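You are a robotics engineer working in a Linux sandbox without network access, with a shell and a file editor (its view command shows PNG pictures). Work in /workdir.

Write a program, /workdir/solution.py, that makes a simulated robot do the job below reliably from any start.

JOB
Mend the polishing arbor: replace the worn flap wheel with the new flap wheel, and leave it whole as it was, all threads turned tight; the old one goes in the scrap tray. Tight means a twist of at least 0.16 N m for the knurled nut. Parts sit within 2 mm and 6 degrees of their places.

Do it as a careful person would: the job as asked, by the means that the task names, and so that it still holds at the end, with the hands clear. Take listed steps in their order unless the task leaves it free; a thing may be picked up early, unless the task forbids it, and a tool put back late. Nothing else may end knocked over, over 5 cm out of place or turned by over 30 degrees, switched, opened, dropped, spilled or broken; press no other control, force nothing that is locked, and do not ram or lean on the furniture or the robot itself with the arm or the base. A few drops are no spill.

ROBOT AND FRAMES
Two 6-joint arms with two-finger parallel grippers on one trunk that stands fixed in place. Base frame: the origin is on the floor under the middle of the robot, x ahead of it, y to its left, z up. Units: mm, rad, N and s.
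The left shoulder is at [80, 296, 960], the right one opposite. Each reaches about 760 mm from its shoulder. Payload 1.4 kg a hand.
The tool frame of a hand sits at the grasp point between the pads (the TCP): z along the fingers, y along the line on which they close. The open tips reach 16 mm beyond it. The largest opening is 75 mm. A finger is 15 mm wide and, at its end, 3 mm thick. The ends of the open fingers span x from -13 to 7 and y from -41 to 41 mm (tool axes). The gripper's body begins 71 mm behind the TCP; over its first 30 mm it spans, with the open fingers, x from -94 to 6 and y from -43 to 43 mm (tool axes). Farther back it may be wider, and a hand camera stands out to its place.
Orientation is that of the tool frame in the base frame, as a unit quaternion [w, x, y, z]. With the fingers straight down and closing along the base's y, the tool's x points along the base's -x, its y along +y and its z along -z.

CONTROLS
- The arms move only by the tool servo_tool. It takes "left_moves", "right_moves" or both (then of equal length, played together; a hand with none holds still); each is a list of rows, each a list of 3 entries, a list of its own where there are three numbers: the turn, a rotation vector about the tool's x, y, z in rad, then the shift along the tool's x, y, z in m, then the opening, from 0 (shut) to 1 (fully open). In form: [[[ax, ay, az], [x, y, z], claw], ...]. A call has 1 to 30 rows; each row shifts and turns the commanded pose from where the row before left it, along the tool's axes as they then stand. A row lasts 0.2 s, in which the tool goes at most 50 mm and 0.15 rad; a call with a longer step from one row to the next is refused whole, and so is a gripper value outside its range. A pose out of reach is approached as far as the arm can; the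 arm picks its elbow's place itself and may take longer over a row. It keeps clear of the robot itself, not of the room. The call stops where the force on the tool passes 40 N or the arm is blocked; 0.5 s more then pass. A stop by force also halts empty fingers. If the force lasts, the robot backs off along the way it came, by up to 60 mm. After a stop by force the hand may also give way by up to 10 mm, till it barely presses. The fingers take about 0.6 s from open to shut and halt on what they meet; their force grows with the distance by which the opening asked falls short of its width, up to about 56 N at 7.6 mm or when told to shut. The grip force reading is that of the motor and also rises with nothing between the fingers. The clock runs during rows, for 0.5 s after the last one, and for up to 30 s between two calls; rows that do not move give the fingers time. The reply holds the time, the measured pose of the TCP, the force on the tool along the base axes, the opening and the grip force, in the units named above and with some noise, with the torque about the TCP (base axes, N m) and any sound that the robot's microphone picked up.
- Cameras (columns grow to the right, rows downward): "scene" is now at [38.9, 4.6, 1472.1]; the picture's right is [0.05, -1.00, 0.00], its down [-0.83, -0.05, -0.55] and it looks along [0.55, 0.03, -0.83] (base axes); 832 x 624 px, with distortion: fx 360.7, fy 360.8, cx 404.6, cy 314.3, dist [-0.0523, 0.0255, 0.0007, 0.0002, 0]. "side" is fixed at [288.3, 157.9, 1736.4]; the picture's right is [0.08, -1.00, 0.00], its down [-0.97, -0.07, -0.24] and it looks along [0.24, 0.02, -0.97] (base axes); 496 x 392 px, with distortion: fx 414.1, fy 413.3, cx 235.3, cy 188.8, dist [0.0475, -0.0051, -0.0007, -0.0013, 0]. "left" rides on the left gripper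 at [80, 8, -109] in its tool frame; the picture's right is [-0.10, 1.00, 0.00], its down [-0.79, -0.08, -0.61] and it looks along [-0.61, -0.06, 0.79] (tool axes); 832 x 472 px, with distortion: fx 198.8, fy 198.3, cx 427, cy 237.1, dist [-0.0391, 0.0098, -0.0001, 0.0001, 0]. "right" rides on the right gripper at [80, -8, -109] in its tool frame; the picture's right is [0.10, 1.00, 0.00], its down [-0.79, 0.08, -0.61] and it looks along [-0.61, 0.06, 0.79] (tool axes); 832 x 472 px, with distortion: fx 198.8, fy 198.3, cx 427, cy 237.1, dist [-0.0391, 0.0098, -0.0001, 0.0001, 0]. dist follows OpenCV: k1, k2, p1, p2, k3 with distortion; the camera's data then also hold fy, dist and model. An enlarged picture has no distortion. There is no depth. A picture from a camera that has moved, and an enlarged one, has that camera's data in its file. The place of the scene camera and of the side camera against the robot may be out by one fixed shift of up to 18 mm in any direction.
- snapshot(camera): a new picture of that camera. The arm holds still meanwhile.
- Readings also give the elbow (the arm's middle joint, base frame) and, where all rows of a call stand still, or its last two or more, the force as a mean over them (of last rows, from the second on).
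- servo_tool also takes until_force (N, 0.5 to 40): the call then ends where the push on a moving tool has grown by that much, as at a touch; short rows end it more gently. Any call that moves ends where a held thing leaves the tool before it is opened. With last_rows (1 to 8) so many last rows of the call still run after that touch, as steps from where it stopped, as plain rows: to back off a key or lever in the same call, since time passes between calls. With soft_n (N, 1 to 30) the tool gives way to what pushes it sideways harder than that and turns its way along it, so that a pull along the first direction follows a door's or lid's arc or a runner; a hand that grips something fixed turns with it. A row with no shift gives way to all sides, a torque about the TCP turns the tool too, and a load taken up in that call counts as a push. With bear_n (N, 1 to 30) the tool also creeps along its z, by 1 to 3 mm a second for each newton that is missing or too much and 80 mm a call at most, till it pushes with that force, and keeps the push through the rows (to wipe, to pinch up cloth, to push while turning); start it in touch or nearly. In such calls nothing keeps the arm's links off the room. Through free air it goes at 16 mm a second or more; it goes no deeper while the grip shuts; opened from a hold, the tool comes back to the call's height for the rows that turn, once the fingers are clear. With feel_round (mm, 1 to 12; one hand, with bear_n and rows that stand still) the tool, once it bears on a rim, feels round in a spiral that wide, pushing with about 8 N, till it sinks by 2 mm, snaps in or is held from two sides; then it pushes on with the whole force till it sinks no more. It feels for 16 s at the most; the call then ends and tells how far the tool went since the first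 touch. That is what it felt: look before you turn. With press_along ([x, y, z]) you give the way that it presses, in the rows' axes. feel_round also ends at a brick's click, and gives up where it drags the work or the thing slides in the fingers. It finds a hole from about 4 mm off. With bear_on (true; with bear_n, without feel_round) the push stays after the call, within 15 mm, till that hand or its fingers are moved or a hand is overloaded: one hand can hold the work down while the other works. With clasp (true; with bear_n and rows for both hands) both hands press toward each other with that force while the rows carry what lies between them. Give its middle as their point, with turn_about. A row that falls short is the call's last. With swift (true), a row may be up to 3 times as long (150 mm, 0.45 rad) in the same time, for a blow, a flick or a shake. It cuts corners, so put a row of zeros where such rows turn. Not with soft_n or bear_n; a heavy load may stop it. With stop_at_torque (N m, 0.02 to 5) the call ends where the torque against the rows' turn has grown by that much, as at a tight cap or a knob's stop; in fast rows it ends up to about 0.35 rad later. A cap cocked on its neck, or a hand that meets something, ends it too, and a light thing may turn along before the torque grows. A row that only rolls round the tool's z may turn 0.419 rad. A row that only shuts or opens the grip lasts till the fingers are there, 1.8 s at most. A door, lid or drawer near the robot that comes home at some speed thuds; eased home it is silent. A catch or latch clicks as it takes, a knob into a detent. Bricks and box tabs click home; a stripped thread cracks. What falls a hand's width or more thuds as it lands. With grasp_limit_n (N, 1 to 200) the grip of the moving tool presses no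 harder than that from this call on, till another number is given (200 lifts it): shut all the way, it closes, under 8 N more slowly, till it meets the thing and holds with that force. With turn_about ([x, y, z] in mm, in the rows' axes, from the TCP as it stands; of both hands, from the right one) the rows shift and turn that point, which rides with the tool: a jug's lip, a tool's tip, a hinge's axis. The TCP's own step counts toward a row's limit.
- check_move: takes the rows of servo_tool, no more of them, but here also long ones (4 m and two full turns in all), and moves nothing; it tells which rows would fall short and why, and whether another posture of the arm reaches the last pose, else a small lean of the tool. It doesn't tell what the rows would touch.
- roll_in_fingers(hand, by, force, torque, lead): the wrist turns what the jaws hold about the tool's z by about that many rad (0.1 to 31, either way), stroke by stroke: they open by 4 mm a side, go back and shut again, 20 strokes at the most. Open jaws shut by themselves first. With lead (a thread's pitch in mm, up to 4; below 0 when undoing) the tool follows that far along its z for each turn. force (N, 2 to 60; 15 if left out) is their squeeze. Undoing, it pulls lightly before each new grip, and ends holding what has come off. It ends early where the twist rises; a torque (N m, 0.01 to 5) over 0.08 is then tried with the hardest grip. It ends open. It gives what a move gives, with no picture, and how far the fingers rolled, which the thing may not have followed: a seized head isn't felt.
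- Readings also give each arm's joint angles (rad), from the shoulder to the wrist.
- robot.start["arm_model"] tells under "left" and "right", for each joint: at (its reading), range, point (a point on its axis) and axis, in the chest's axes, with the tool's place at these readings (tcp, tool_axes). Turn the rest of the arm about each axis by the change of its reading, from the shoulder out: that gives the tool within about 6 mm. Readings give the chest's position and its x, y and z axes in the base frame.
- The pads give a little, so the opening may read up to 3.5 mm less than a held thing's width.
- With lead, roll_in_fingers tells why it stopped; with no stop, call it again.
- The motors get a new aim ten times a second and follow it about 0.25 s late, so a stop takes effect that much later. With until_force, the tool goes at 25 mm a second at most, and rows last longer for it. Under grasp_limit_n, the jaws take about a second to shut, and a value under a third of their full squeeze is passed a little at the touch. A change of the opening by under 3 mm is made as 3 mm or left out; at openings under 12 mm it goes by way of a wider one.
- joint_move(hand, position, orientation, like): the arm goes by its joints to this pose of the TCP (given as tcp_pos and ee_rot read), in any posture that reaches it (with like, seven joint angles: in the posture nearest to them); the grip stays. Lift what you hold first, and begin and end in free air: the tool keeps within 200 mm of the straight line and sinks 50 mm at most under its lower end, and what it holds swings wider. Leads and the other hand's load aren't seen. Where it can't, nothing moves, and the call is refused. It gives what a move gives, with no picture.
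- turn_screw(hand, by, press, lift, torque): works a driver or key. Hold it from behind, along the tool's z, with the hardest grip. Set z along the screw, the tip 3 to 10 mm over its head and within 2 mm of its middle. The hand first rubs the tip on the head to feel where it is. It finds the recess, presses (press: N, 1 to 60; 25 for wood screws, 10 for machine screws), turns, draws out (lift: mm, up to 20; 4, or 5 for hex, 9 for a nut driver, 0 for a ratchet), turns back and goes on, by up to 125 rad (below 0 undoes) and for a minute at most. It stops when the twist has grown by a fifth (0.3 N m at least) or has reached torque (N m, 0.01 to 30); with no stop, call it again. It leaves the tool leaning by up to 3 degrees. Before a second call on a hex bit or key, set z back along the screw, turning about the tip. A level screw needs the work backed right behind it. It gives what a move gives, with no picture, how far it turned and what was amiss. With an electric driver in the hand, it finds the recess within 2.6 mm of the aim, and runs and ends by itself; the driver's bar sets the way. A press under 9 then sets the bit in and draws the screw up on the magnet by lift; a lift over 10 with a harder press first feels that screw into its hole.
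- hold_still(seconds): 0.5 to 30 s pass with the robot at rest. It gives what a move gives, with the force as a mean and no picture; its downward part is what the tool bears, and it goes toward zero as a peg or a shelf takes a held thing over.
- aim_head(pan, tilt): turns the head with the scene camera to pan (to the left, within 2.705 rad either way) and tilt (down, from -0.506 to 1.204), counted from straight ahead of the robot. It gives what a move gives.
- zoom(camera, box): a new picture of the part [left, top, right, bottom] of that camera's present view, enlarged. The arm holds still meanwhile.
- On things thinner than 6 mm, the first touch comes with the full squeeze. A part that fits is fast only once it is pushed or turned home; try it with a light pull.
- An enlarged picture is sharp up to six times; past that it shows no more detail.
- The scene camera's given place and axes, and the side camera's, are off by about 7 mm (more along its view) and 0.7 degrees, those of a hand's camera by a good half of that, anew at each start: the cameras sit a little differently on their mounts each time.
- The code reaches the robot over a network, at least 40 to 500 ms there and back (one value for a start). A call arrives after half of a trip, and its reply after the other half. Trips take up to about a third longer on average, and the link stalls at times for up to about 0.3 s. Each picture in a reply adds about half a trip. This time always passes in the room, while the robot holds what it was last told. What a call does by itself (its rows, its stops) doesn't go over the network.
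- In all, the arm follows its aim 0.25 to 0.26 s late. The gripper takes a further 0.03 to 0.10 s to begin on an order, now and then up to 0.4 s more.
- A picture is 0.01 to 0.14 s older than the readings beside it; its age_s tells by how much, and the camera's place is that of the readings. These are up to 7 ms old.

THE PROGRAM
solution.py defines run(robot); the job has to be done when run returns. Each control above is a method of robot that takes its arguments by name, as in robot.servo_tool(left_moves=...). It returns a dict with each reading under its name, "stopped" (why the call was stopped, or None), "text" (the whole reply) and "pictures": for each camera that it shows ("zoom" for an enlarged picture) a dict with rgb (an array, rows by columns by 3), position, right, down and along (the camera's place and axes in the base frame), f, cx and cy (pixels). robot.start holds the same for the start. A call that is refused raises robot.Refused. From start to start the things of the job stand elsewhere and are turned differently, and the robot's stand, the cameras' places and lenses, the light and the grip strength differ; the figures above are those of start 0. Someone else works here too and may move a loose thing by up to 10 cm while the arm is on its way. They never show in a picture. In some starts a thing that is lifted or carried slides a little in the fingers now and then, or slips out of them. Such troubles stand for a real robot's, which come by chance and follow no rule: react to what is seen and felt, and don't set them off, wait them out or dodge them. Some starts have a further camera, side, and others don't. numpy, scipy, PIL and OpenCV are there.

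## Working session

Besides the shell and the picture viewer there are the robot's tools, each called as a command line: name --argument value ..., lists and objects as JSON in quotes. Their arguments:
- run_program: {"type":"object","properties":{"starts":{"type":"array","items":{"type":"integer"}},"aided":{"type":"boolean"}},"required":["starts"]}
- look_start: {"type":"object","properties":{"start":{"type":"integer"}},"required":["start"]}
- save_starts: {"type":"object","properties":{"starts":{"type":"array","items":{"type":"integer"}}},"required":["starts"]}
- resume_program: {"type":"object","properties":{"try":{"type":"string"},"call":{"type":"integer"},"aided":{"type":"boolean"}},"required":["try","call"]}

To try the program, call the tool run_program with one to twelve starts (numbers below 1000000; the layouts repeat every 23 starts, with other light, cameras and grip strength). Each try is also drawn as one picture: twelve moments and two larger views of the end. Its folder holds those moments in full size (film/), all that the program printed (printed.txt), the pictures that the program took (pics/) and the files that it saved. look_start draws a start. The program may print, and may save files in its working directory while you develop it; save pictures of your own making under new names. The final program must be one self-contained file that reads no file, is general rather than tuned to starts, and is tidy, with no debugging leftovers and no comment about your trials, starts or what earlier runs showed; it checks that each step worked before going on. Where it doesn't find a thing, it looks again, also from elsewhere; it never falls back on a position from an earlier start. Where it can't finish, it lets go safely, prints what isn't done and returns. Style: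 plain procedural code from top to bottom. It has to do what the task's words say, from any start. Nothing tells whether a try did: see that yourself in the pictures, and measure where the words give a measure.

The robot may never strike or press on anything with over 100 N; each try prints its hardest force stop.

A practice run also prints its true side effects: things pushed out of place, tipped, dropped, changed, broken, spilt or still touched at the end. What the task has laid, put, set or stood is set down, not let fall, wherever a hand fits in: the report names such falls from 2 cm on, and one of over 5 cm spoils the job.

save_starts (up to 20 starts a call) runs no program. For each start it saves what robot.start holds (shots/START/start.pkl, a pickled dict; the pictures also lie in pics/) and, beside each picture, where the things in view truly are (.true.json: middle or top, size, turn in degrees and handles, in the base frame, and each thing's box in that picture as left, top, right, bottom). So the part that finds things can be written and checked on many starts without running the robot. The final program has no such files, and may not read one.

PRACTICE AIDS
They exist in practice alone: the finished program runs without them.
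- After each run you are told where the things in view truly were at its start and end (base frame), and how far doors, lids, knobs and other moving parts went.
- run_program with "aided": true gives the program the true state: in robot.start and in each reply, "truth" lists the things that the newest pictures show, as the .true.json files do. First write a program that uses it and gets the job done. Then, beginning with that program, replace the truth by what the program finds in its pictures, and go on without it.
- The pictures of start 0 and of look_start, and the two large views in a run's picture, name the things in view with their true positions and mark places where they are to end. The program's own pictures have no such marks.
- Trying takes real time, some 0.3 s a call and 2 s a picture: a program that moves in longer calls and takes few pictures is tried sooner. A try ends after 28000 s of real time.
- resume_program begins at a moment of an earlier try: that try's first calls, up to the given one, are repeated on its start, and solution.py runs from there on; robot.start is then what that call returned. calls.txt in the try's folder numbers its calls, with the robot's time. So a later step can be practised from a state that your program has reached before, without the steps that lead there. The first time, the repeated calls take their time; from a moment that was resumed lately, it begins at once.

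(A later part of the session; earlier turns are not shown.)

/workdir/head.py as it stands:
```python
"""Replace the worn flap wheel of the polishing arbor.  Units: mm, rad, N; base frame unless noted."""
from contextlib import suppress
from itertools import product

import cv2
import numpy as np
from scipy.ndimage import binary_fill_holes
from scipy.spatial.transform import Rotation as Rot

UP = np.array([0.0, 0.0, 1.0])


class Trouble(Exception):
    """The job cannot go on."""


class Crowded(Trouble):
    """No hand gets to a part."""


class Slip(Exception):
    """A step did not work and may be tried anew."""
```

```bash
cd /workdir && ls && cat build.sh && wc -l head.py vis.py models.py arm.py eyes.py scene.py dev.py job.py exp10.py solution.py && cat rs.sh dr.sh sh.sh lg.sh
```

```text
__pycache__
arm.py
arm_old.py
bak22
bak32
build.sh
dbg.py
depth.py
dev.py
down.pkl
downs.py
dr.sh
e1.py
e2.py
e3.py
e4.py
e5.py
e6.py
e7.py
e8.py
ed.py
exp.py
exp10.py
exp2.py
exp3.py
exp4.py
exp5.py
exp6.py
exp7.py
exp8.py
exp9.py
eyes.py
head.py
job.py
job_019.py
job_old.py
kin.py
lay.py
lg.sh
lib0.py
log.txt
mkdown.py
models.py
mont.py
o1.txt
o2.txt
off.py
pics
resid.py
rs.sh
runs
scene.py
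sh.sh
shots
slides.py
solution.py
start0
summ.py
t1.py
t10.py
t11.py
t12.py
t13.py
t14.py
t15.py
t16.py
t17.py
t18.py
t19.py
t2.py
t20.py
t21.py
t22.py
t23.py
t24.py
t25.py
t26.py
t27.py
t28.py
t29.py
t3.py
t30.py
t31.py
t4.py
t5.py
t6.py
t7.py
t8.py
t9.py
v
vb.py
vf.py
vis.py
#!/bin/bash
cat head.py vis.py <(echo; echo) models.py <(echo; echo) arm.py eyes.py scene.py dev.py "$@" > solution.py; python3 -m py_compile solution.py
    24 head.py
   194 vis.py
    39 models.py
   206 arm.py
    69 eyes.py
   221 scene.py
    26 dev.py
   823 job.py
    21 exp10.py
  1606 solution.py
  3229 total
#!/bin/bash
for d in runs/$1_start*; do s=${d##*/}; echo "== $s $(head -c 300 $d/printed.txt)"; ./lg.sh $s | grep "SLIP\|TROUBLE\|DONE" | sed 's/stopped in row/row/; s/; the commanded.*one//' | cut -c1-130; ./lg.sh $s | grep "^twist" | tail -6 | awk '{printf "%s ", $2} END {print "dragged", $3}'; done
#!/bin/bash
for d in runs/$1*; do s=${d##*/}; echo "== $s"; ./lg.sh $s | grep "^DROP\|^LANDED\|^SLIP\|^TROUBLE\|^DONE\|^TURN" | grep -v "forced" | sed 's/array//g; s/np.float64//g; s/stopped in row/row/; s/; the commanded.*one//; s/ t [0-9.]*$//; s/ arbor \[.*//; s/\([0-9][0-9]\)\.[0-9]*/\1/g; s/[][(),]//g; s/ wheel//g; s/  */ /g' | cut -c1-100 | awk '/^DROP/{printf "%s -> ",$0;next} /^LANDED/{$1="";$2=""} {print}' | uniq -c | sed 's/^ *1 //'; done
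./lg.sh $1 | grep -v '^ \. \|fit#\|left \[\|^candidate\|^spot \[\|^tray\|^on arbor\|^sight\|^SURVEY\|^arbor\|^miss\|^held' | cut -c1-130 | awk '/^twist/{printf "%s ",$2;next} /^ truth nut.*arbor/{t=$0;next} /^nut rise/{printf "r%.1f/%.2f ",$3,$NF;next} {print}  END{print t}'
#!/bin/bash
d=$(ls -d runs/*${1} | tail -1); sed "s/{'left_mean.*//; s/polishing //; s/knurled //; s/  */ /g; s/\[ /[/g" $d/log.txt
```

```bash
cd /workdir && cat head.py vis.py models.py
```

```text
"""Replace the worn flap wheel of the polishing arbor.  Units: mm, rad, N; base frame unless noted."""
from contextlib import suppress
from itertools import product

import cv2
import numpy as np
from scipy.ndimage import binary_fill_holes
from scipy.spatial.transform import Rotation as Rot

UP = np.array([0.0, 0.0, 1.0])


class Trouble(Exception):
    """The job cannot go on."""


class Crowded(Trouble):
    """No hand gets to a part."""


class Slip(Exception):
    """A step did not work and may be tried anew."""


# ---------------------------------------------------------------- outlines in pictures

# Weights on the logarithms of red, green and blue; each is higher inside an outline than outside.
PAINTS = {'dark': (-.33, -.34, -.33), 'light': (.2, .8, 0), 'green': (-1, 1, 0), 'warm': (.7, 0, -.7),
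          'any': (0, 0, 0)}


def unit(v):
    return v / np.linalg.norm(v, axis=-1, keepdims=True)


def turn(vector):
    return Rot.from_rotvec(vector).as_matrix()


def project(view, points):
    d = (points - view['at']) @ view['axes'].T
    return view['centre'] + view['f'] * d[..., :2] / np.maximum(d[..., 2:], 1.0)


def ray(view, pixels):
    d = (np.asarray(pixels, float) - view['centre']) / view['f']
    return np.concatenate([d, np.ones_like(d[..., :1])], -1) @ view['axes']


def make_view(picture):
    rgb = cv2.GaussianBlur(picture['rgb'].astype(np.float32), (0, 0), 0.8)
    return {'at': np.array(picture['position'], float), 'f': float(picture['f']), 'rgb': rgb,
            'axes': Rot.from_matrix([picture['right'], picture['down'], picture['along']]).as_matrix(),
            'centre': np.array([picture['cx'], picture['cy']], float)}


def hidden(points, eye, solids):
    """Which points lie behind one of the solids, each (foot, axis, radius, height)."""
    out = np.zeros(len(points), bool)
    for foot, axis, radius, height in solids:
        a, d = points - foot, eye - points
        az, dz = a @ axis, d @ axis
        dz = np.where(abs(dz) < 1e-6, 1e-6, dz)
        a, d = a - az[:, None] * axis, d - dz[:, None] * axis
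        ends = np.sort([(0.1 - az) / dz, (height - 0.1 - az) / dz], axis=0)
        lo, hi = np.maximum(ends[0], 0), np.minimum(ends[1], 1)
        t = np.clip(-(a * d).sum(1) / ((d * d).sum(1) + 1e-9), lo, np.maximum(lo, hi))
        out |= (hi > lo) & (np.linalg.norm(a + t[:, None] * d, axis=1) < radius - 0.3)
    return out


def solids_of(model, foot, axis):
    return [(foot + lo[1] * axis, axis, min(lo[0], hi[0]), hi[1] - lo[1])
            for profile, _ in model['hulls'] for lo, hi in zip(profile, profile[1:])]


def outline(model, foot, axis, view, others=()):
    """Visible points of a round model, each with a point along the outline and one outside of it."""
    height = (view['at'] - foot) @ axis
    near = view['at'] - foot - height * axis
    away = np.linalg.norm(near)
    near = near / away
    lines = [((r, z, 0), (r, z, np.pi), paint) for r, z, paint in model['rings']]
    for profile, paint in model['hulls']:
        angle = 0.0 if height > profile[0][1] else np.pi
        for (r0, z0), (r1, z1) in zip(profile, profile[1:]):
            graze = np.arccos(np.clip((r0 + (r1 - r0) / (z1 - z0) * (height - z0)) / away, -1, 1))
            lines.append(((r0, z0, angle), (r0, z0, graze), paint))
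            if 0 < graze < np.pi:
                lines.append(((r0, z0, graze), (r1, z1, graze), paint))
            angle = graze
        lines.append(((*profile[-1], angle), (*profile[-1], np.pi * (height > profile[-1][1])), paint))
    rows, paints, names = [], [], []
    for first, last, paint in lines:
        span = np.subtract(last, first)
        count = int(np.hypot(span[1], first[0] * span[2]) / min(1.5, first[0] / 6))
        if paint is None or not count:
            continue
        r, z, angle = (first + np.outer((np.arange(count) + 0.5) / count, span)).T
        for side in (np.cross(axis, near), np.cross(near, axis)):
            out = np.outer(np.cos(angle), near) + np.outer(np.sin(angle), side)
            point = foot + r[:, None] * out + np.outer(z, axis)
            along = unit(span[0] * out + span[1] * axis + span[2] * np.cross(axis, out))
            rows.append(np.stack([point, point + 0.1 * along, point + 0.1 * out], 1))
            paints += [PAINTS[paint]] * count
            names += ['%g,%g%s' % (first[0], first[1], '|' if span[1] else '')] * count
    rows, paints, names = np.concatenate(rows), np.array(paints, np.float32), np.array(names)
    seen = ~hidden(rows[:, 0], view['at'], solids_of(model, foot, axis) + list(others))
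    return rows[seen], paints[seen], names[seen]


def normals_of(view, rows):
    pixels = project(view, rows)
    along = unit(pixels[:, 1] - pixels[:, 0])
    normal = along[:, ::-1] * [1, -1]
    return pixels[:, 0], normal * np.where((normal * (pixels[:, 2] - pixels[:, 0])).sum(1) < 0, -1, 1)[:, None]


def edge_profiles(view, pixels, normal, paints, reach):
    """Strength, 0 to 1, of the expected edge at each whole pixel within reach along each normal."""
    steps = np.arange(-reach - 4, reach + 5)
    values = 0
    for slide in (-1.5, 0, 1.5):
        at = (pixels + slide * normal[:, ::-1] * [1, -1])[:, None] + steps[:, None] * normal[:, None]
        at = at.astype(np.float32)
        values = values + cv2.remap(view['rgb'], at[..., 0], at[..., 1], cv2.INTER_LINEAR,
                                    borderMode=cv2.BORDER_REPLICATE) / 3
    level = cv2.blur(values, (9, 1), borderType=cv2.BORDER_REPLICATE) + 8
    fall = (values[:, :-2] - values[:, 2:]) / level[:, 1:-1]
    drop = np.where(paints.any(1)[:, None], (fall * paints[:, None]).sum(2), abs(fall).mean(2))
    drop = np.maximum(drop, 0)
    return (drop / (drop + 0.12))[:, 3:-3]


def usable(view, pixels):
    height, width = view['rgb'].shape[:2]
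    ok = (pixels > 3).all(1) & (pixels < [width - 4, height - 4]).all(1)
    if 'covered' in view:
        at = np.clip(pixels, 0, [width - 1, height - 1]).astype(int)
        ok &= view['covered'][at[:, 1], at[:, 0]] == 0
    return ok


def pixel_shifts(view, points, normal):
    """Pixels along each normal for a millimetre of each point along x, y and z."""
    base = project(view, points)
    return np.stack([((project(view, points + e) - base) * normal).sum(1) * 10 for e in np.eye(3) * 0.1], 1)


def best_shift(view, rows, paints, across, deep):
    """The shift, up to so many mm across and along the line of sight, that lays the outline on edges."""
    middle = rows[:, 0].mean(0)
    sight = middle - view['at']
    scale = view['f'] / (sight @ view['axes'][2])
    reach = int(across * scale * 1.42) + 3
    shrink = max(1.0, reach / 20)
    grid = np.arange(-across * scale, across * scale + 0.1, shrink * 1.2)
    grid = np.stack(np.meshgrid(grid, grid), -1).reshape(-1, 2)
    best = (-1.0, np.zeros(3))
    for depth in np.linspace(-deep, deep, 2 * int(deep / np.linalg.norm(sight) / 0.025) + 3):
        shift = depth * unit(sight)
        pixels, normal = normals_of(view, rows + shift)
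        ok = usable(view, pixels)
        if ok.sum() < 10:
            continue
        profiles = edge_profiles(view, pixels[ok], normal[ok], paints[ok], reach)
        profiles = cv2.dilate(profiles, np.ones((1, 2 * int(shrink / 2) + 1), np.uint8))
        scores = profiles[np.arange(ok.sum()), np.rint(grid @ normal[ok].T).astype(int) + reach].mean(1)
        if scores.max() > best[0]:
            move = grid[scores.argmax()] * ((sight + shift) @ view['axes'][2]) / view['f']
            best = (scores.max(), shift + move @ view['axes'][:2])
    return best[1]


def edge_offsets(view, rows, paints, width):
    """Offset and strength of the likeliest edge near each outline point."""
    pixels, normal = normals_of(view, rows)
    reach = int(2.5 * width) + 2
    profiles = edge_profiles(view, pixels, normal, paints, reach)
    steps = np.arange(1 - reach, reach)
    left, mid, right = profiles[:, :-2], profiles[:, 1:-1], profiles[:, 2:]
    peaks = np.where((mid >= left) & (mid > right), mid, 0)
    pick = np.arange(len(rows)), (peaks * np.exp(-0.5 * (steps / width) ** 2)).argmax(1)
    fine = 0.5 * (right[pick] - left[pick]) / np.maximum(2 * mid[pick] - left[pick] - right[pick], 1e-6)
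    ok = usable(view, pixels)
    return steps[pick[1]] + np.clip(fine, -0.5, 0.5), peaks[pick] * ok, normal, ok


def fit(view, shape, foot, axis, across=6.0, deep=6.0, lean=0.0):
    """Lay shape(foot, axis) on the picture's edges; lean is how far, in rad, its axis may be off.

    Returns the foot, the axis and the share of the outline that lies on an edge."""
    foot, axis = np.array(foot, float), unit(np.array(axis, float))
    rows, paints = shape(foot, axis)[:2]
    if len(rows) < 10:
        return foot, axis, 0.0
    if across:
        foot = foot + best_shift(view, rows, paints, across, deep)
    guess, start = axis, foot
    for width in (6, 5, 4, 3, 2.5, 2, 1.5, 1.5, 1.5):
        rows, paints = shape(foot, axis)[:2]
        if len(rows) < 10:
            return foot, axis, 0.0
        offset, strength, normal, ok = edge_offsets(view, rows, paints, width)
        middle = rows[:, 0].mean(0)
        shifts = pixel_shifts(view, rows[:, 0], normal)
        design = np.hstack([shifts, np.cross(rows[:, 0] - middle, shifts)])
        prior = np.r_[np.full(3, 1 / max(deep, 1.0) ** 2), np.full(3, 1 / max(lean, 1e-5) ** 2)] * 4
        pull = np.r_[start - foot, np.cross(axis, guess)]
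        step = np.zeros(6)
        for _ in range(4):
            weight = strength ** 2 / (1 + ((offset - design @ step) / (0.5 * width)) ** 2)
            step = np.linalg.solve(design.T * weight @ design + np.diag(prior),
                                   design.T @ (weight * offset) + prior * pull)
        foot = middle + step[:3] + turn(step[3:]) @ (foot - middle)
        axis = turn(step[3:]) @ axis
    hits = (abs(offset - design @ step) < 1.3) & (strength > 0.25)
    return foot, axis, hits.sum() / max(ok.sum(), 0.4 * len(ok), 10)
# ---------------------------------------------------------------- the things

def disc(radius, height, bevel, z=0):
    return [(radius - bevel, z), (radius, z + bevel), (radius, z + height - bevel), (radius - bevel, z + height)]


# A thing is its profiles (radius, height), the rings on its top and its marks.  A mark is a radius, a height
# and the tone there against the table's: brightness, red over green, yellow over blue, as logarithms.
TABLE, SHAFT, THREAD = 740.0, 127.0, 9.0
TIGHT = 0.25        # N m beyond the wrist's friction
TRAY, RED = np.array([75.0, 65.0, 35.0]), (-.8, .82, .42)
BODY = {'hulls': [(disc(36, 11.2, 1), 'dark'), ([(15, 12), (15, 45)], None), (disc(20, 6.8, 0.5, 45.2), 'any'),
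                  ([(5, 52), (5, SHAFT - 1), (4, SHAFT)], 'any')], 'rings': [(19.6, 52, 'any')],
        'marks': [(46, 0, (0, 0, 0)), (29, 12, (-.7, -.04, -.16)), (14, 52, (-.2, -.05, -.17))]}
PARTS = {
    'nut': {'hulls': [(disc(15, 16.2, 1), 'warm')], 'rings': [(6.2, 16.2, 'any')],
            'marks': [(10.5, 16, (-.3, .18, .9)), (15, 8, (-.8, .2, .8))],
            'width': 30, 'height': 16, 'seat': 113, 'tips': 3.5, 'crisp': 0.75},
    'flange': {'hulls': [(disc(20, 11, 0.6), 'any')], 'rings': [(6.2, 11, 'any')],
               'marks': [(10, 11, (-.2, -.05, -.17)), (16, 11, (-.2, -.05, -.17))],
               'width': 40, 'height': 11, 'seat': 102, 'tips': 1.5, 'crisp': 0.72},
    'fleece wheel': {'hulls': [(disc(27.7, 20.4, 1.6), 'green')], 'rings': [(6.2, 20.4, 'dark')],
                     'marks': [(12, 20, (-.6, -.67, -.05)), (23, 20, (-.6, -.67, -.05)), (27.7, 10, (-1.2, -.67, 0))],
                     'width': 56, 'height': 20, 'seat': 82, 'tips': 4, 'crisp': 0.72},
    'worn wheel': {'hulls': [([(27.2, 0), (27.2, 30)], 'dark')], 'rings': [(17.4, 30, 'any')],
                   'marks': [(11.5, 30, (-.55, .05, .13)), (22.5, 30, (-.55, 0, -.05)), (27.2, 15, (-1.2, 0, 0))],
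                   'width': 56, 'height': 30, 'seat': 52, 'tips': 7, 'crisp': 0.52},
    'new wheel': {'hulls': [([(27.7, 0.9), (27.7, 29.1)], 'dark')], 'rings': [(17.5, 29.5, 'light'), (5.1, 29.3, 'dark')],
                  'marks': [(11.5, 30, (-.25, .27, 1.05)), (23, 30, (-.75, .6, .53)), (27.7, 15, (-1.5, .65, .6))],
                  'width': 56, 'height': 30, 'seat': 52, 'tips': 7, 'crisp': 0.74}}


def arbor_model(names):
    """The arbor with these parts on it."""
    parts = [(BODY, 0)] + [(PARTS[name], PARTS[name]['seat'] + S['rise'] * (name == 'nut')) for name in names]
    model = {key: [(r, z + lift, look) for part, lift in parts for r, z, look in part[key]] for key in ('rings', 'marks')}
    model['hulls'] = [([(r, z + lift) for r, z in profile], paint)
                      for part, lift in parts for profile, paint in part['hulls']]
    return model
```

```bash
cd /workdir && cat arm.py eyes.py dev.py
```

```text
# ---------------------------------------------------------------- arms

JOINTS = [0, 1, 3, 4, 5, 6]
PLAY = np.array([4.5, 14, 12, 8, 5, 5]) * 1e-3      # how far friction lets each joint trail its aim
STIFFNESS = np.array([80, 80, 80, 10, 10, 10.0])  # N m / rad
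S = {}                                            # the robot, its hands and what is known of the things


def new_hand(name):
    start = S['robot'].start
    model, picture = start['arm_model'][name], start['pictures'][name]
    chest = np.array(start['chest position'], float)
    hand = {'name': name, 'claw': 1.0, 'skew': np.eye(3), 'shift': np.zeros(3), 'sag': np.zeros(3),
            'held': None, 'resting': False, 'known': False,
            'zero': np.array(model['at'])[JOINTS], 'range': np.array(model['range'])[JOINTS],
            'points': np.array(model['point'])[JOINTS] + chest, 'axes': unit(np.array(model['axis'])[JOINTS]),
            'tcp0': np.array(model['tcp']) + chest,
            'tool0': Rot.from_matrix(np.transpose(model['tool_axes'])).as_matrix()}
    take_readings(hand, start)
    view = make_view(picture)
    hand['aim'], hand['whole'] = hand['read'], view
    hand['lens'] = hand['read'][1].T @ (view['at'] - hand['read'][0]), view['axes'] @ hand['read'][1]
    return hand


def take_readings(hand, reply):
    name = hand['name']
    w, x, y, z = reply[name + '_ee_rot']
    hand['read'] = np.array(reply[name + '_tcp_pos'], float), Rot.from_quat([x, y, z, w]).as_matrix()
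    hand['q'] = np.array(reply[name + '_joint angles'], float)[JOINTS]
    hand['width'] = reply[name + '_width']
    hand['moment'] = np.array(reply[name + '_moment'], float)
    hand['force'] = np.array(reply[name + '_ft_force'], float)


def pose_of(hand):
    """Where the hand is: its reading, less the skew that its camera has shown."""
    return hand['read'][0], hand['skew'] @ hand['read'][1]


def angle_between(a, b):
    return Rot.from_matrix(b @ a.T).as_rotvec()


def leaning(yaw, tilt):
    """Tool axes with the jaws level and the fingers leaning out by tilt toward the heading yaw."""
    return turn([0, 0, yaw]) @ turn([0, -tilt, 0]) @ np.diag([-1.0, 1.0, -1.0])


def heading(hand, point):
    return np.arctan2(point[1] - hand['points'][0][1], point[0] - hand['points'][0][0])


def forward(hand, q):
    """Tool position, tool axes and Jacobian at these joint angles."""
    steps = Rot.from_rotvec(hand['axes'] * (q - hand['zero'])[:, None]).as_matrix()
    rot, shift, axes, points = np.eye(3), np.zeros(3), [], []
    for step, axis, point in zip(steps, hand['axes'], hand['points']):
        axes.append(rot @ axis)
        points.append(rot @ point + shift)
        shift = shift + rot @ (point - step @ point)
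        rot = rot @ step
    tcp = rot @ hand['tcp0'] + shift
    return tcp, rot @ hand['tool0'], np.vstack([np.cross(axes, tcp - points).T, np.transpose(axes)])


def inverse(hand, pose, q=None):
    """Joint angles for a pose as it would read, or None where the arm does not get there."""
    q = (hand['q'] if q is None else q).copy()
    for _ in range(30):
        tcp, rot, jacobian = forward(hand, q)
        error = np.r_[pose[0] - tcp, angle_between(rot, pose[1]) * 200]
        if np.linalg.norm(error) < 0.02:
            return q
        jacobian[3:] *= 200
        step = np.linalg.solve(jacobian.T @ jacobian + 9 * np.eye(6), jacobian.T @ error)
        q += step * min(1, 0.4 / abs(step).max())
    return None


def in_reach(hand, pose, bend=0.85):
    """Whether the pose leaves each joint some room and the elbow some bend."""
    q = inverse(hand, (pose[0], hand['skew'].T @ pose[1]), hand['zero'])
    return q is not None and q[2] > bend and bool(
        (q > hand['range'][:, 0] + 0.1).all() and (q < hand['range'][:, 1] - 0.1).all())


def between(start, end, step=45.0, swing=0.14):
    """Poses along the straight way from one pose to another."""
    rotation = angle_between(start[1], end[1])
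    count = int(max(1, np.ceil(np.linalg.norm(end[0] - start[0]) / step), np.ceil(np.linalg.norm(rotation) / swing)))
    return [(start[0] + (end[0] - start[0]) * k / count, turn(rotation * k / count) @ start[1])
            for k in range(1, count + 1)]


def play(hand, aims):
    """Send aims, each a pose as it would read, or a number for the opening."""
    rows, hand['resting'] = [], False
    for aim in aims:
        if np.isscalar(aim):
            hand['claw'] = float(aim)
            rows.append([[0, 0, 0], [0, 0, 0], hand['claw']])
            continue
        for position, rot in between(hand['aim'], aim, 49, 0.149):
            before, facing = hand['aim']
            rows.append([Rot.from_matrix(facing.T @ rot).as_rotvec().tolist(),
                         (facing.T @ (position - before) / 1000).tolist(), hand['claw']])
            hand['aim'] = position, rot
    for first in range(0, len(rows), 30):
        reply = S['robot'].servo_tool(**{hand['name'] + '_moves': rows[first:first + 30]})
        take_readings(hand, reply)
        trace(hand, reply)
        if reply['stopped']:
            hand['aim'], hand['sag'] = hand['read'], np.zeros(3)
            raise Slip(reply['stopped'])
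        if hand['held'] and not grips(hand, hand['held'][0]):
            raise Slip('the %s has left the fingers' % hand['held'][0])


def grips(hand, name):
    return -5.3 < hand['width'] - PARTS[name]['width'] < 7


def rebase(hand):
    """Make the commanded pose that which the hand reads."""
    position, rot = hand['read']
    x, y, z, w = Rot.from_matrix(rot).as_quat()
    reply = S['robot'].joint_move(hand=hand['name'], position=position.tolist(), orientation=[w, x, y, z],
                                  like=np.insert(hand['q'], 2, 0).tolist())
    hand['aim'], hand['sag'] = (position, rot), np.zeros(3)
    take_readings(hand, reply)
    trace(hand, reply)


def joints_at(hand, pose, q=None):
    q = inverse(hand, pose, q)
    if q is None:
        raise Slip('a pose is out of reach')
    return q


def aim_for(hand, q):
    position, rot = forward(hand, q)[:2]
    return position - hand['sag'], rot


def leading(hand, poses, force=0.0):
    """Aims that take the hand through poses against the joints' friction while it presses down with a force."""
    q, lead, aims = joints_at(hand, hand['read']), np.zeros(6), []
    for pose in poses:
        before, q = q, joints_at(hand, pose, q)
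        lead = np.clip(lead + 3 * (q - before), -PLAY, PLAY)
        load = forward(hand, q)[2].T @ [0, 0, -force / 1000, 0, 0, 0]
        aims.append(aim_for(hand, q + lead + load / STIFFNESS))
    return aims


def as_read(hand, pose):
    return pose[0], hand['skew'].T @ pose[1]


def raised(pose, height):
    return pose[0] + height * UP, pose[1]


def glide(hand, *poses, step=12.0):
    """Go straight from pose to pose."""
    way = [hand['read']]
    for pose in poses:
        way += between(way[-1], as_read(hand, pose), step, 0.12)
    play(hand, leading(hand, way[1:]))


def ease(hand, pose, step=3.0):
    """Go a short way with a dying shiver in the joints, which frees them of their friction."""
    way = between(hand['read'], as_read(hand, pose), step)
    shiver = np.r_[np.full(len(way) - 1, 1.5), np.linspace(1.9, 0.7, 10), 0]
    way += way[-1:] * 10
    play(hand, [aim_for(hand, joints_at(hand, there) + (-1) ** k * shiver[k] * PLAY * [1, 1, -1, 1, 1, 1])
                for k, there in enumerate(way)])


def settle(hand, pose, across=1.2, high=1.5):
    """Bring the hand to a pose in free air by its readings."""
    if np.linalg.norm(pose[0] - hand['read'][0]) > 12:
        glide(hand, pose, step=7)
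    for _ in range(4):
        left = pose[0] - hand['read'][0]
        note('    left', left, np.degrees(angle_between(pose_of(hand)[1], pose[1])), 'sag', hand['sag'])
        if (np.hypot(*left[:2]) < across and abs(left[2]) < high
                and np.linalg.norm(angle_between(pose_of(hand)[1], pose[1])) < 0.03):
            return
        ease(hand, pose, 6.0)
        hand['sag'] = hand['sag'] + 0.7 * np.clip(hand['read'][0] - pose[0], -4, 4)
    if np.linalg.norm(pose[0] - hand['read'][0]) > 7:
        raise Slip('the hand does not get to its place')


def let_go(hand, claw):
    """Take the load off the joints and open."""
    slack = aim_for(hand, joints_at(hand, hand['read']))
    play(hand, [slack, slack])
    hand['held'] = None
    play(hand, [claw])


# ---------------------------------------------------------------- looking

# The outline of an open finger near its tip, as the hand's camera sees it (tool frame).
FINGER = np.array([[-14.5, 37.5, 2], [-3.9, 37.5, 14], [6.6, 37.5, 13.9], [6.9, 40.3, 13.4], [6.9, 44.9, -12.9]])


def enlarge(camera, view, points, pad=8, most=6.0):
    """An enlarged picture of these points, given a view of the whole camera."""
    height, width = view['rgb'].shape[:2]
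    pixels = project(view, np.array(points, float))
    lo, hi = pixels.min(0) - pad, pixels.max(0) + pad
    half = np.array([width, height]) / 2 * np.clip(max((hi - lo) / [width, height]), 1 / most, 1.0)
    middle = np.clip((lo + hi) / 2, half, [width, height] - half)
    box = np.rint(np.r_[middle - half, middle + half]).astype(int).tolist()
    return make_view(S['robot'].zoom(camera=camera, box=box)['pictures']['zoom'])


def mounted(hand, view):
    """A view of the hand's camera, put where that camera is."""
    here, facing = pose_of(hand)
    return dict(view, at=here + facing @ (hand['lens'][0] - hand['shift']), axes=hand['lens'][1] @ facing.T)


def hand_view(hand, points, pad=12, most=6.0):
    view = mounted(hand, enlarge(hand['name'], mounted(hand, hand['whole']), points, pad, most))
    here, facing = pose_of(hand)
    view['covered'] = np.zeros(view['rgb'].shape[:2], np.uint8)
    for side in (1, -1):
        corners = np.vstack([FINGER, [[-45, 37.5, -20], [-70, 37.5, -60], [6, 60, -60], [6, 37.5, -60]]])
        corners = (corners - [0, 37.5 - hand['width'] / 2, 0]) * [1, side, 1]
        pixels = np.rint(project(view, here + corners @ facing.T)).astype(np.int32)
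        cv2.fillConvexPoly(view['covered'], cv2.convexHull(pixels), 1)
    view['covered'] = cv2.dilate(view['covered'], np.ones((int(view['f'] / 50),) * 2, np.uint8))
    return view


def find_fingers(hand):
    """Learn how the hand's camera sits from where it shows the open fingertips."""
    if hand['known']:
        return
    here, facing = pose_of(hand)
    rows = []
    for a, b, count, out in zip(FINGER, FINGER[1:], (8, 8, 4, 16), ([0, -1, 0], [0, -1, 0], [0, 0, 1], [0, 1, 0])):
        points = a + np.outer((np.arange(count) + 0.5) / count, b - a)
        rows.append(np.stack([points, points + 0.1 * unit(b - a), points + 0.1 * np.array(out)], 1))
    rows = np.concatenate(rows) - [0, 37.5 - hand['width'] / 2, 0]
    rows = here + np.concatenate([rows, rows * [1, -1, 1]]) @ facing.T
    paints = np.tile(np.float32(PAINTS['dark']), (len(rows), 1))
    view = hand_view(hand, rows[:, 0], 25)
    del view['covered']
    shift, _, share = fit(view, lambda foot, axis: (rows + foot, paints), np.zeros(3), UP, 14, 18)
    note('fingers', hand['name'], facing.T @ shift, share)
    if share > 0.7:
        hand['shift'], hand['known'] = hand['shift'] + facing.T @ shift, True


def box_of(model, foot, axis):
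    rim = [(r, z) for profile, _ in model['hulls'] for r, z in profile]
    return [foot + z * axis + r * np.array(d) for r, z in rim for d in ([1, 0, 0], [-1, 0, 0], [0, 1, 0], [0, -1, 0])]


def fit_model(view, model, foot, axis=UP, across=6.0, deep=6.0, lean=0.0, others=()):
    def shape(foot, axis):
        return outline(model, foot, axis, view, others)
    found = fit(view, shape, foot, axis, across, deep, lean)
    keep(view, model, (foot, axis, across, deep, lean, others), found)
    return found


import pickle
np.set_printoptions(precision=2,suppress=True,linewidth=200)
LOG=open('log.txt','w'); KEPT=[]; NOW=[0]; TRUTH={}
LONG={'nut':'knurled nut','arbor':'polishing arbor','flange':'arbor flange','worn wheel':'worn flap wheel','new wheel':'new flap wheel','tray':'scrap tray'}
def note(*a): print(*[round(float(x),3) if isinstance(x,(float,np.floating)) else x for x in a],file=LOG,flush=True)
def trace(hand,reply):
    TRUTH.update({t['name']:t for t in reply.get('truth',[]) if 'centre' in t})
    NOW[0]=reply['t']
    extra={k:v for k,v in reply.items() if k not in S['robot'].start and 'joints allow' not in k and 'mean' not in k}
    note('   .',reply['t'],hand['name'][0],hand['read'][0],'lag',np.round(hand['read'][0]-hand['aim'][0],1),np.degrees(angle_between(hand['aim'][1],hand['read'][1])).round(1),'w',hand['width'],'F',hand['force'],'M',hand['moment'],reply['stopped'] or '',extra or '')
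def keep(view,model,args,found):
    v=dict(view); v['rgb']=cv2.imencode('.jpg',view['rgb'].round().astype(np.uint8),[cv2.IMWRITE_JPEG_QUALITY,96,cv2.IMWRITE_JPEG_SAMPLING_FACTOR,cv2.IMWRITE_JPEG_SAMPLING_FACTOR_444])[1]
    if 'covered' in v: v['covered']=cv2.imencode('.png',v['covered'])[1]
    pickle.dump((v,model,args,found),open('fits.pkl','ab'))
    note('   fit#%d'%len(KEPT),np.array(args[0],float),'->',found[0],np.degrees(found[1][:2]),found[2]); KEPT.append(1)
def tr(*names):
    ts=[(n,TRUTH.get(LONG.get(n,n))) for n in names]
    if TRUTH: note('   truth',*['%s %s y%d t%d;'%(n,[int(v) for v in t['centre']],t['yaw'],t['tilt']) for n,t in ts if t])
def checkpoint(tag):
    pickle.dump({k:v for k,v in S.items() if k!='robot'},open('state_%s.pkl'%tag,'wb')); note('CHECKPOINT',tag,'t',NOW[0])
RESUME=None
def resume():
    if not RESUME: return 0
    S.update(pickle.load(open('/workdir/runs/%s/state_%d.pkl'%RESUME,'rb'))); return RESUME[1]
```

```bash
cd /workdir && cat scene.py exp10.py
```

```text
# ---------------------------------------------------------------- searching the table

TONES = np.array([[1 / 3, 1 / 3, 1 / 3], [1, -1, 0], [.5, .5, -1]], np.float32)
CELL = 4.0
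GRID = np.stack(np.broadcast_arrays(*np.mgrid[200:790:CELL, -560:660:CELL], TABLE), -1)
AROUND = np.stack(np.broadcast_arrays(*np.mgrid[-48:49:3.0, -48:49:3.0], 0), -1)


def tones_at(view, points):
    """The tones at rows of points against the table's."""
    pixels = project(view, points).astype(np.float32)
    return np.log(cv2.remap(view['rgb'], pixels[..., 0], pixels[..., 1], cv2.INTER_LINEAR) + 6) @ TONES.T - view['table']


def toned(view, points=GRID[30:110, 70:250]):
    """The view with the table's tone in it, which is that of most of these points."""
    seen = usable(view, project(view, points.reshape(-1, 3)))
    if not seen.any():
        raise Slip('the table is not in view')
    return dict(view, table=np.median(tones_at(dict(view, table=0), points).reshape(-1, 3)[seen], 0))


def closer(whole, points, pad):
    return dict(enlarge(whole['camera'], whole, points, pad), at=whole['at'], axes=whole['axes'], table=whole['table'])


def likeness(view, model, feet, axis=UP):
    """How much, 0 to 1, the picture looks like the model at each of rows of feet."""
    side = unit(np.cross(axis, view['at'] - feet))
    near, sight = np.cross(side, axis), view['at'] - feet.mean((0, 1))
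    eye = np.array([np.linalg.norm(np.cross(axis, sight)), 0, sight @ axis])
    angles = np.arange(10) * np.pi / 5
    scores = []
    for r, z, tone in model['marks']:
        ring = np.c_[r * np.cos(angles), r * np.sin(angles), np.full(10, z)]
        ring = ring[~hidden(ring, eye, solids_of(model, np.zeros(3), UP))]
        spread = np.r_[0.35 + 0.4 * np.hypot(*axis[:2]), [0.06 + 0.2 * np.hypot(*tone[1:])] * 2]
        misses = [(tones_at(view, feet + x * near + y * side + z * axis) - tone) / spread for x, y, z in ring]
        if len(misses) > 2:
            scores.append(np.exp(-0.5 * np.square(misses).sum(-1)).mean(0))
    return np.exp(np.log(np.add(scores or [0 * feet[..., 0]], 0.05)).mean(0)) - 0.05


def candidates(whole, model, others, grid, weights=1):
    """The few places of a grid at which a camera's whole picture looks most like a thing, each after its score."""
    scores = np.ravel(likeness(whole, model, grid) * weights)
    feet = grid.reshape(-1, 3)
    scores[hidden(feet + 12 * UP, whole['at'], others)] = 0
    for _ in range(4):
        guess = feet[scores.argmax()]
        if scores.max() < 0.15:
            return
        note('candidate', guess, scores.max())
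        yield scores.max(), guess
        scores[np.linalg.norm(feet - guess, axis=1) < 30] = 0


def on_table(view, foot):
    return view['at'] + (foot - view['at']) * (view['at'][2] - TABLE) / (view['at'][2] - foot[2])


def spot_thing(whole, model, enough, others=(), grid=GRID):
    """The foot of a thing that stands on the table in a camera's whole picture, or None."""
    for _, guess in candidates(whole, model, others, grid):
        view = closer(whole, box_of(model, guess, UP), 10)
        foot, _, share = fit_model(view, model, guess, UP, 8, 20, 0, others)
        like = likeness(view, model, foot[None, None])[0, 0]
        note('spot', guess, '->', foot, share, like)
        if min(share, like) > enough and abs(foot[2] - TABLE) < 45:
            return on_table(view, foot)
    return None


def lying_model(name, ground=(0, 0, 0)):
    """A part with the tone of the ground around it."""
    part = PARTS[name]
    return dict(part, marks=part['marks'] + [(part['width'] / 2 + 10, 0, ground)])


def spot_part(whole, name, others):
    """The foot of a part that lies on the table or in the tray, or None."""
    foot = spot_thing(whole, lying_model(name), 0.5, others)
    if foot is None and S['tray'] is not None:
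        on_red = dict(lying_model(name, RED), hulls=[(PARTS[name]['hulls'][0][0], 'green')])
        foot = spot_thing(whole, on_red, 0.3, others, S['tray'][:3] + 1.5 * AROUND)
    return foot


def tipped_model(name, ground=(0, 0, 0)):
    """What is the same for a part on its side whichever way it points."""
    radius, tone = PARTS[name]['width'] / 2, np.mean([mark[2] for mark in PARTS[name]['marks'][-2:]], 0)
    return {'hulls': [(disc(radius, 1.4 * radius, 1), None)],
            'marks': [(5, 1.4 * radius, tone), (radius + 14, 0, ground)]}


def depth_of(name, axis):
    """How far a part with this axis reaches below its middle."""
    return (PARTS[name]['height'] * abs(axis[2]) + PARTS[name]['width'] * np.hypot(*axis[:2])) / 2


def all_round(view, model, foot, axis):
    """The share of an outline that lies on edges, with each of its sides counting alike."""
    rows, paints = outline(model, foot, axis, view)[:2]
    offset, strength, normal, _ = edge_offsets(view, rows, paints, 1.5)
    hits, sides = (abs(offset) < 1.5) & (strength > 0.25), np.rint(np.arctan2(*normal.T) * 4 / np.pi) % 8
    return np.mean([hits[sides == side].sum() / max((sides == side).sum(), 3) for side in range(8)])


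def fit_tipped(view, name, guess):
    """Lay a part that may lean any way on the picture's edges; gives its middle, its upward axis and the share."""
    part, half, near = PARTS[name], PARTS[name]['height'] / 2, unit((view['at'] - guess) * [1, 1, 0])

    def fitted(middle, axis, across, deep):
        for freedom in ((across, deep, 0.15), (0, 4, 0.08)):
            axis = facing_axis(view, middle, axis)
            foot, axis, share = fit_model(view, part, middle - half * axis, axis, *freedom)
            middle = foot + half * axis
        return middle, axis if axis[2] > 0 else -axis, min(share, all_round(view, part, foot, axis))
    fits = [fitted(guess, np.cos(lean) * UP + np.sin(lean) * turn(angle * UP) @ near, 30, 26)
            for lean, count, span in ((0, 1, 2), (0.4, 6, 2), (0.8, 12, 2), (1.2, 16, 2), (1.57, 9, 1))
            for angle in ((np.arange(count) + 0.5) / count - 0.5) * span * np.pi]
    middle, axis, _ = max(fits, key=lambda found: found[2])
    # With its axis mirrored in the line of sight, a part has the same contour.
    sight = unit(view['at'] - middle)
    fits += [fitted(middle, other, 5, 5) for other in (2 * (axis @ sight) * sight - axis, UP)]
    return max(fits, key=lambda found: found[2])


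def facing_axis(view, middle, axis):
    return axis if axis @ (view['at'] - middle) > 0 else -axis


def cube(name, middle):
    return middle + PARTS[name]['width'] * np.array(list(product((-0.5, 0.5), repeat=3)))


def spot_near(whole, name, guess):
    """The middle and the axis of a part that leans any way with its middle near a guess, or None."""
    part, view = PARTS[name], closer(whole, cube(name, guess), 10)
    middle, axis, share = fit_tipped(view, name, guess)
    front = facing_axis(view, middle, axis)
    like = likeness(view, part, (middle - part['height'] / 2 * front)[None, None], front)[0, 0]
    note('spot tipped', guess, '->', middle, axis, share, like)
    return (middle, axis) if share > 0.85 * part['crisp'] and share * like > 0.18 else None


def spot_tipped(whole, name, others):
    """The place and the axis of a part that leans or lies on its side, on the table or in the tray, or None."""
    inner = cv2.convexHull(cv2.findNonZero(np.uint8(S['bare'] >= min(12, S['bare'].max()))))
    weights = cv2.fillConvexPoly(np.full(GRID.shape[:2], 0.3), inner, 1)
    guesses = [*candidates(whole, tipped_model(name), others, GRID, weights),
               *candidates(whole, lying_model(name), others, GRID, weights),
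               *candidates(whole, tipped_model(name, RED), others, S['tray'][:3] + 1.5 * AROUND)]
    for _, guess in sorted(guesses, key=lambda scored: -scored[0]):
        found = spot_near(whole, name, guess + 0.4 * PARTS[name]['width'] * UP)
        if found and not hidden(found[0][None], whole['at'], others)[0]:
            return on_table(whole, found[0] - depth_of(name, found[1]) * UP), found[1]
    return None


def spot_on_tip(whole, name):
    """The place and the axis of a part that hangs askew on the tip of the shaft, or None."""
    tip = S['arbor'] + (SHAFT - 4 + PARTS[name]['height'] / 2) * UP
    found = spot_near(whole, name, tip)
    if found and np.linalg.norm(np.cross(found[0] - tip, unit(tip - whole['at']))) < 12:
        return tip - depth_of(name, found[1]) * UP, found[1]
    return None


def tray_corners(tray):
    """The corners of a tray given as x, y, z of its foot and its turn in hundredths of a rad."""
    corners = [TRAY * [x, y, z] for z in (0, 1) for x, y in ((1, 1), (1, -1), (-1, -1), (-1, 1))]
    return tray[:3] + corners @ turn([0, 0, tray[3] / 100]).T


def fit_tray(view, guess, free):
    """Lay the tray's shape on what is red in a picture, varying the values listed in free; None if it is not there."""
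    red = 2.0 * binary_fill_holes(np.log(view['rgb'][::2, ::2] + 6) @ TONES[1] > 0.45) - 1
    if 'covered' in view:
        red[view['covered'][::2, ::2] > 0] = 0

    def inside(tray):
        mask = np.zeros(red.shape, np.uint8)
        cv2.fillConvexPoly(mask, cv2.convexHull(np.int32(project(view, tray_corners(tray)) * 8)), 1, shift=4)
        return red[mask > 0]

    def score(tray):
        return inside(tray).sum()
    moves = np.eye(4)[free]
    if 2 in free:
        moves[2, :3] = unit(view['at'] - guess[:3])
    found = []
    for tray in guess + np.outer(np.arange(6) * 52, [0, 0, 0, 1]):
        for step in [32] * 4 + [16, 16, 8, 8, 4, 4, 2, 2]:
            for move in moves * step:
                tray = max([tray] + [t for t in (tray + move, tray - move) if abs(t[2] - guess[2]) < 25], key=score)
        found.append(tray)
    tray = max(found, key=score)
    seen = inside(tray)
    note('tray', guess, '->', tray, seen.sum() / max(abs(seen).sum(), 1), abs(seen).mean() if len(seen) else 0)
    return tray if seen.sum() > max(0.5 * abs(seen).sum(), 0.25 * len(seen)) else None


def spot_tray(whole):
    red = cv2.blur(np.float32(tones_at(whole, GRID)[..., 1] > 0.45), (30, 30))
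    guess = np.r_[GRID.reshape(-1, 3)[red.argmax()], 0]
    return fit_tray(closer(whole, tray_corners(guess), 30), guess, [0, 1, 3])


def bare_table(whole, arbor):
    """For each cell of the grid, how far around it the table is bare."""
    tones = tones_at(whole, GRID)
    rough = cv2.morphologyEx(np.float32(tones), cv2.MORPH_GRADIENT, np.ones((3, 3), np.uint8))
    plain = (rough < [0.07, 0.05, 0.05]).all(-1) & (abs(tones) < [0.4, 0.07, 0.08]).all(-1)
    plain = cv2.morphologyEx(np.uint8(plain), cv2.MORPH_OPEN, np.ones((5, 5), np.uint8))
    labels = cv2.connectedComponents(plain, connectivity=4)[1]
    beside = labels[(np.linalg.norm(GRID - arbor, axis=-1) < 110) & (plain > 0)]
    table = labels == np.bincount(beside, minlength=2)[1:].argmax() + 1
    return cv2.distanceTransform(np.pad(np.uint8(table), 1), cv2.DIST_L2, 5)[1:-1, 1:-1] * CELL



_play,_bring,_survey=play,bring,survey; DROP={'n':1e9}
def play(hand,aims):
    if hand['held'] and not any(np.isscalar(a) for a in aims):
        steps=[np.linalg.norm(b[0]-a[0])>3.5 for a,b in zip(aims,aims[1:])]
        for k,s in enumerate(steps):
            DROP['n']-=s
            if DROP['n']<=0 or (DROP.get('tip') and np.linalg.norm((held_pose(hand)[0]-S['arbor']-(SHAFT+10)*UP))<13):
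                DROP.update(n=1e9,tip=False); _play(hand,aims[:k+1]); note('DROP',hand['held'][0],held_pose(hand)[0],'arbor',S['arbor']); hand['held']=None; _play(hand,[1.0]); DROP['just']=1
                raise Slip('forced')
    _play(hand,aims)
def bring(name,goal):
    r=DROP.setdefault('rng',np.random.default_rng(int(abs(S['robot'].start['left_tcp_pos'][0])*10+abs(S['arbor'][1])*100)))
    u=r.random(); DROP.update(n=r.uniform(4,34) if u<0.55 else 1e9,tip=u>0.7)
    _bring(name,goal)
def survey(lost=None,trusted=False):
    try: _survey(lost,trusted)
    finally:
        if DROP.pop('just',0):
            r=S['robot'].snapshot(camera='scene'); TRUTH.update({t['name']:t for t in r.get('truth',[]) if 'centre' in t})
            t=TRUTH.get(LONG.get(lost,lost)); note('LANDED',lost,t and (np.round(t['centre']),t['tilt']),'found','on' if lost in S['on'] else (S['lying'].get(lost),S['tipped'].get(lost)))
```

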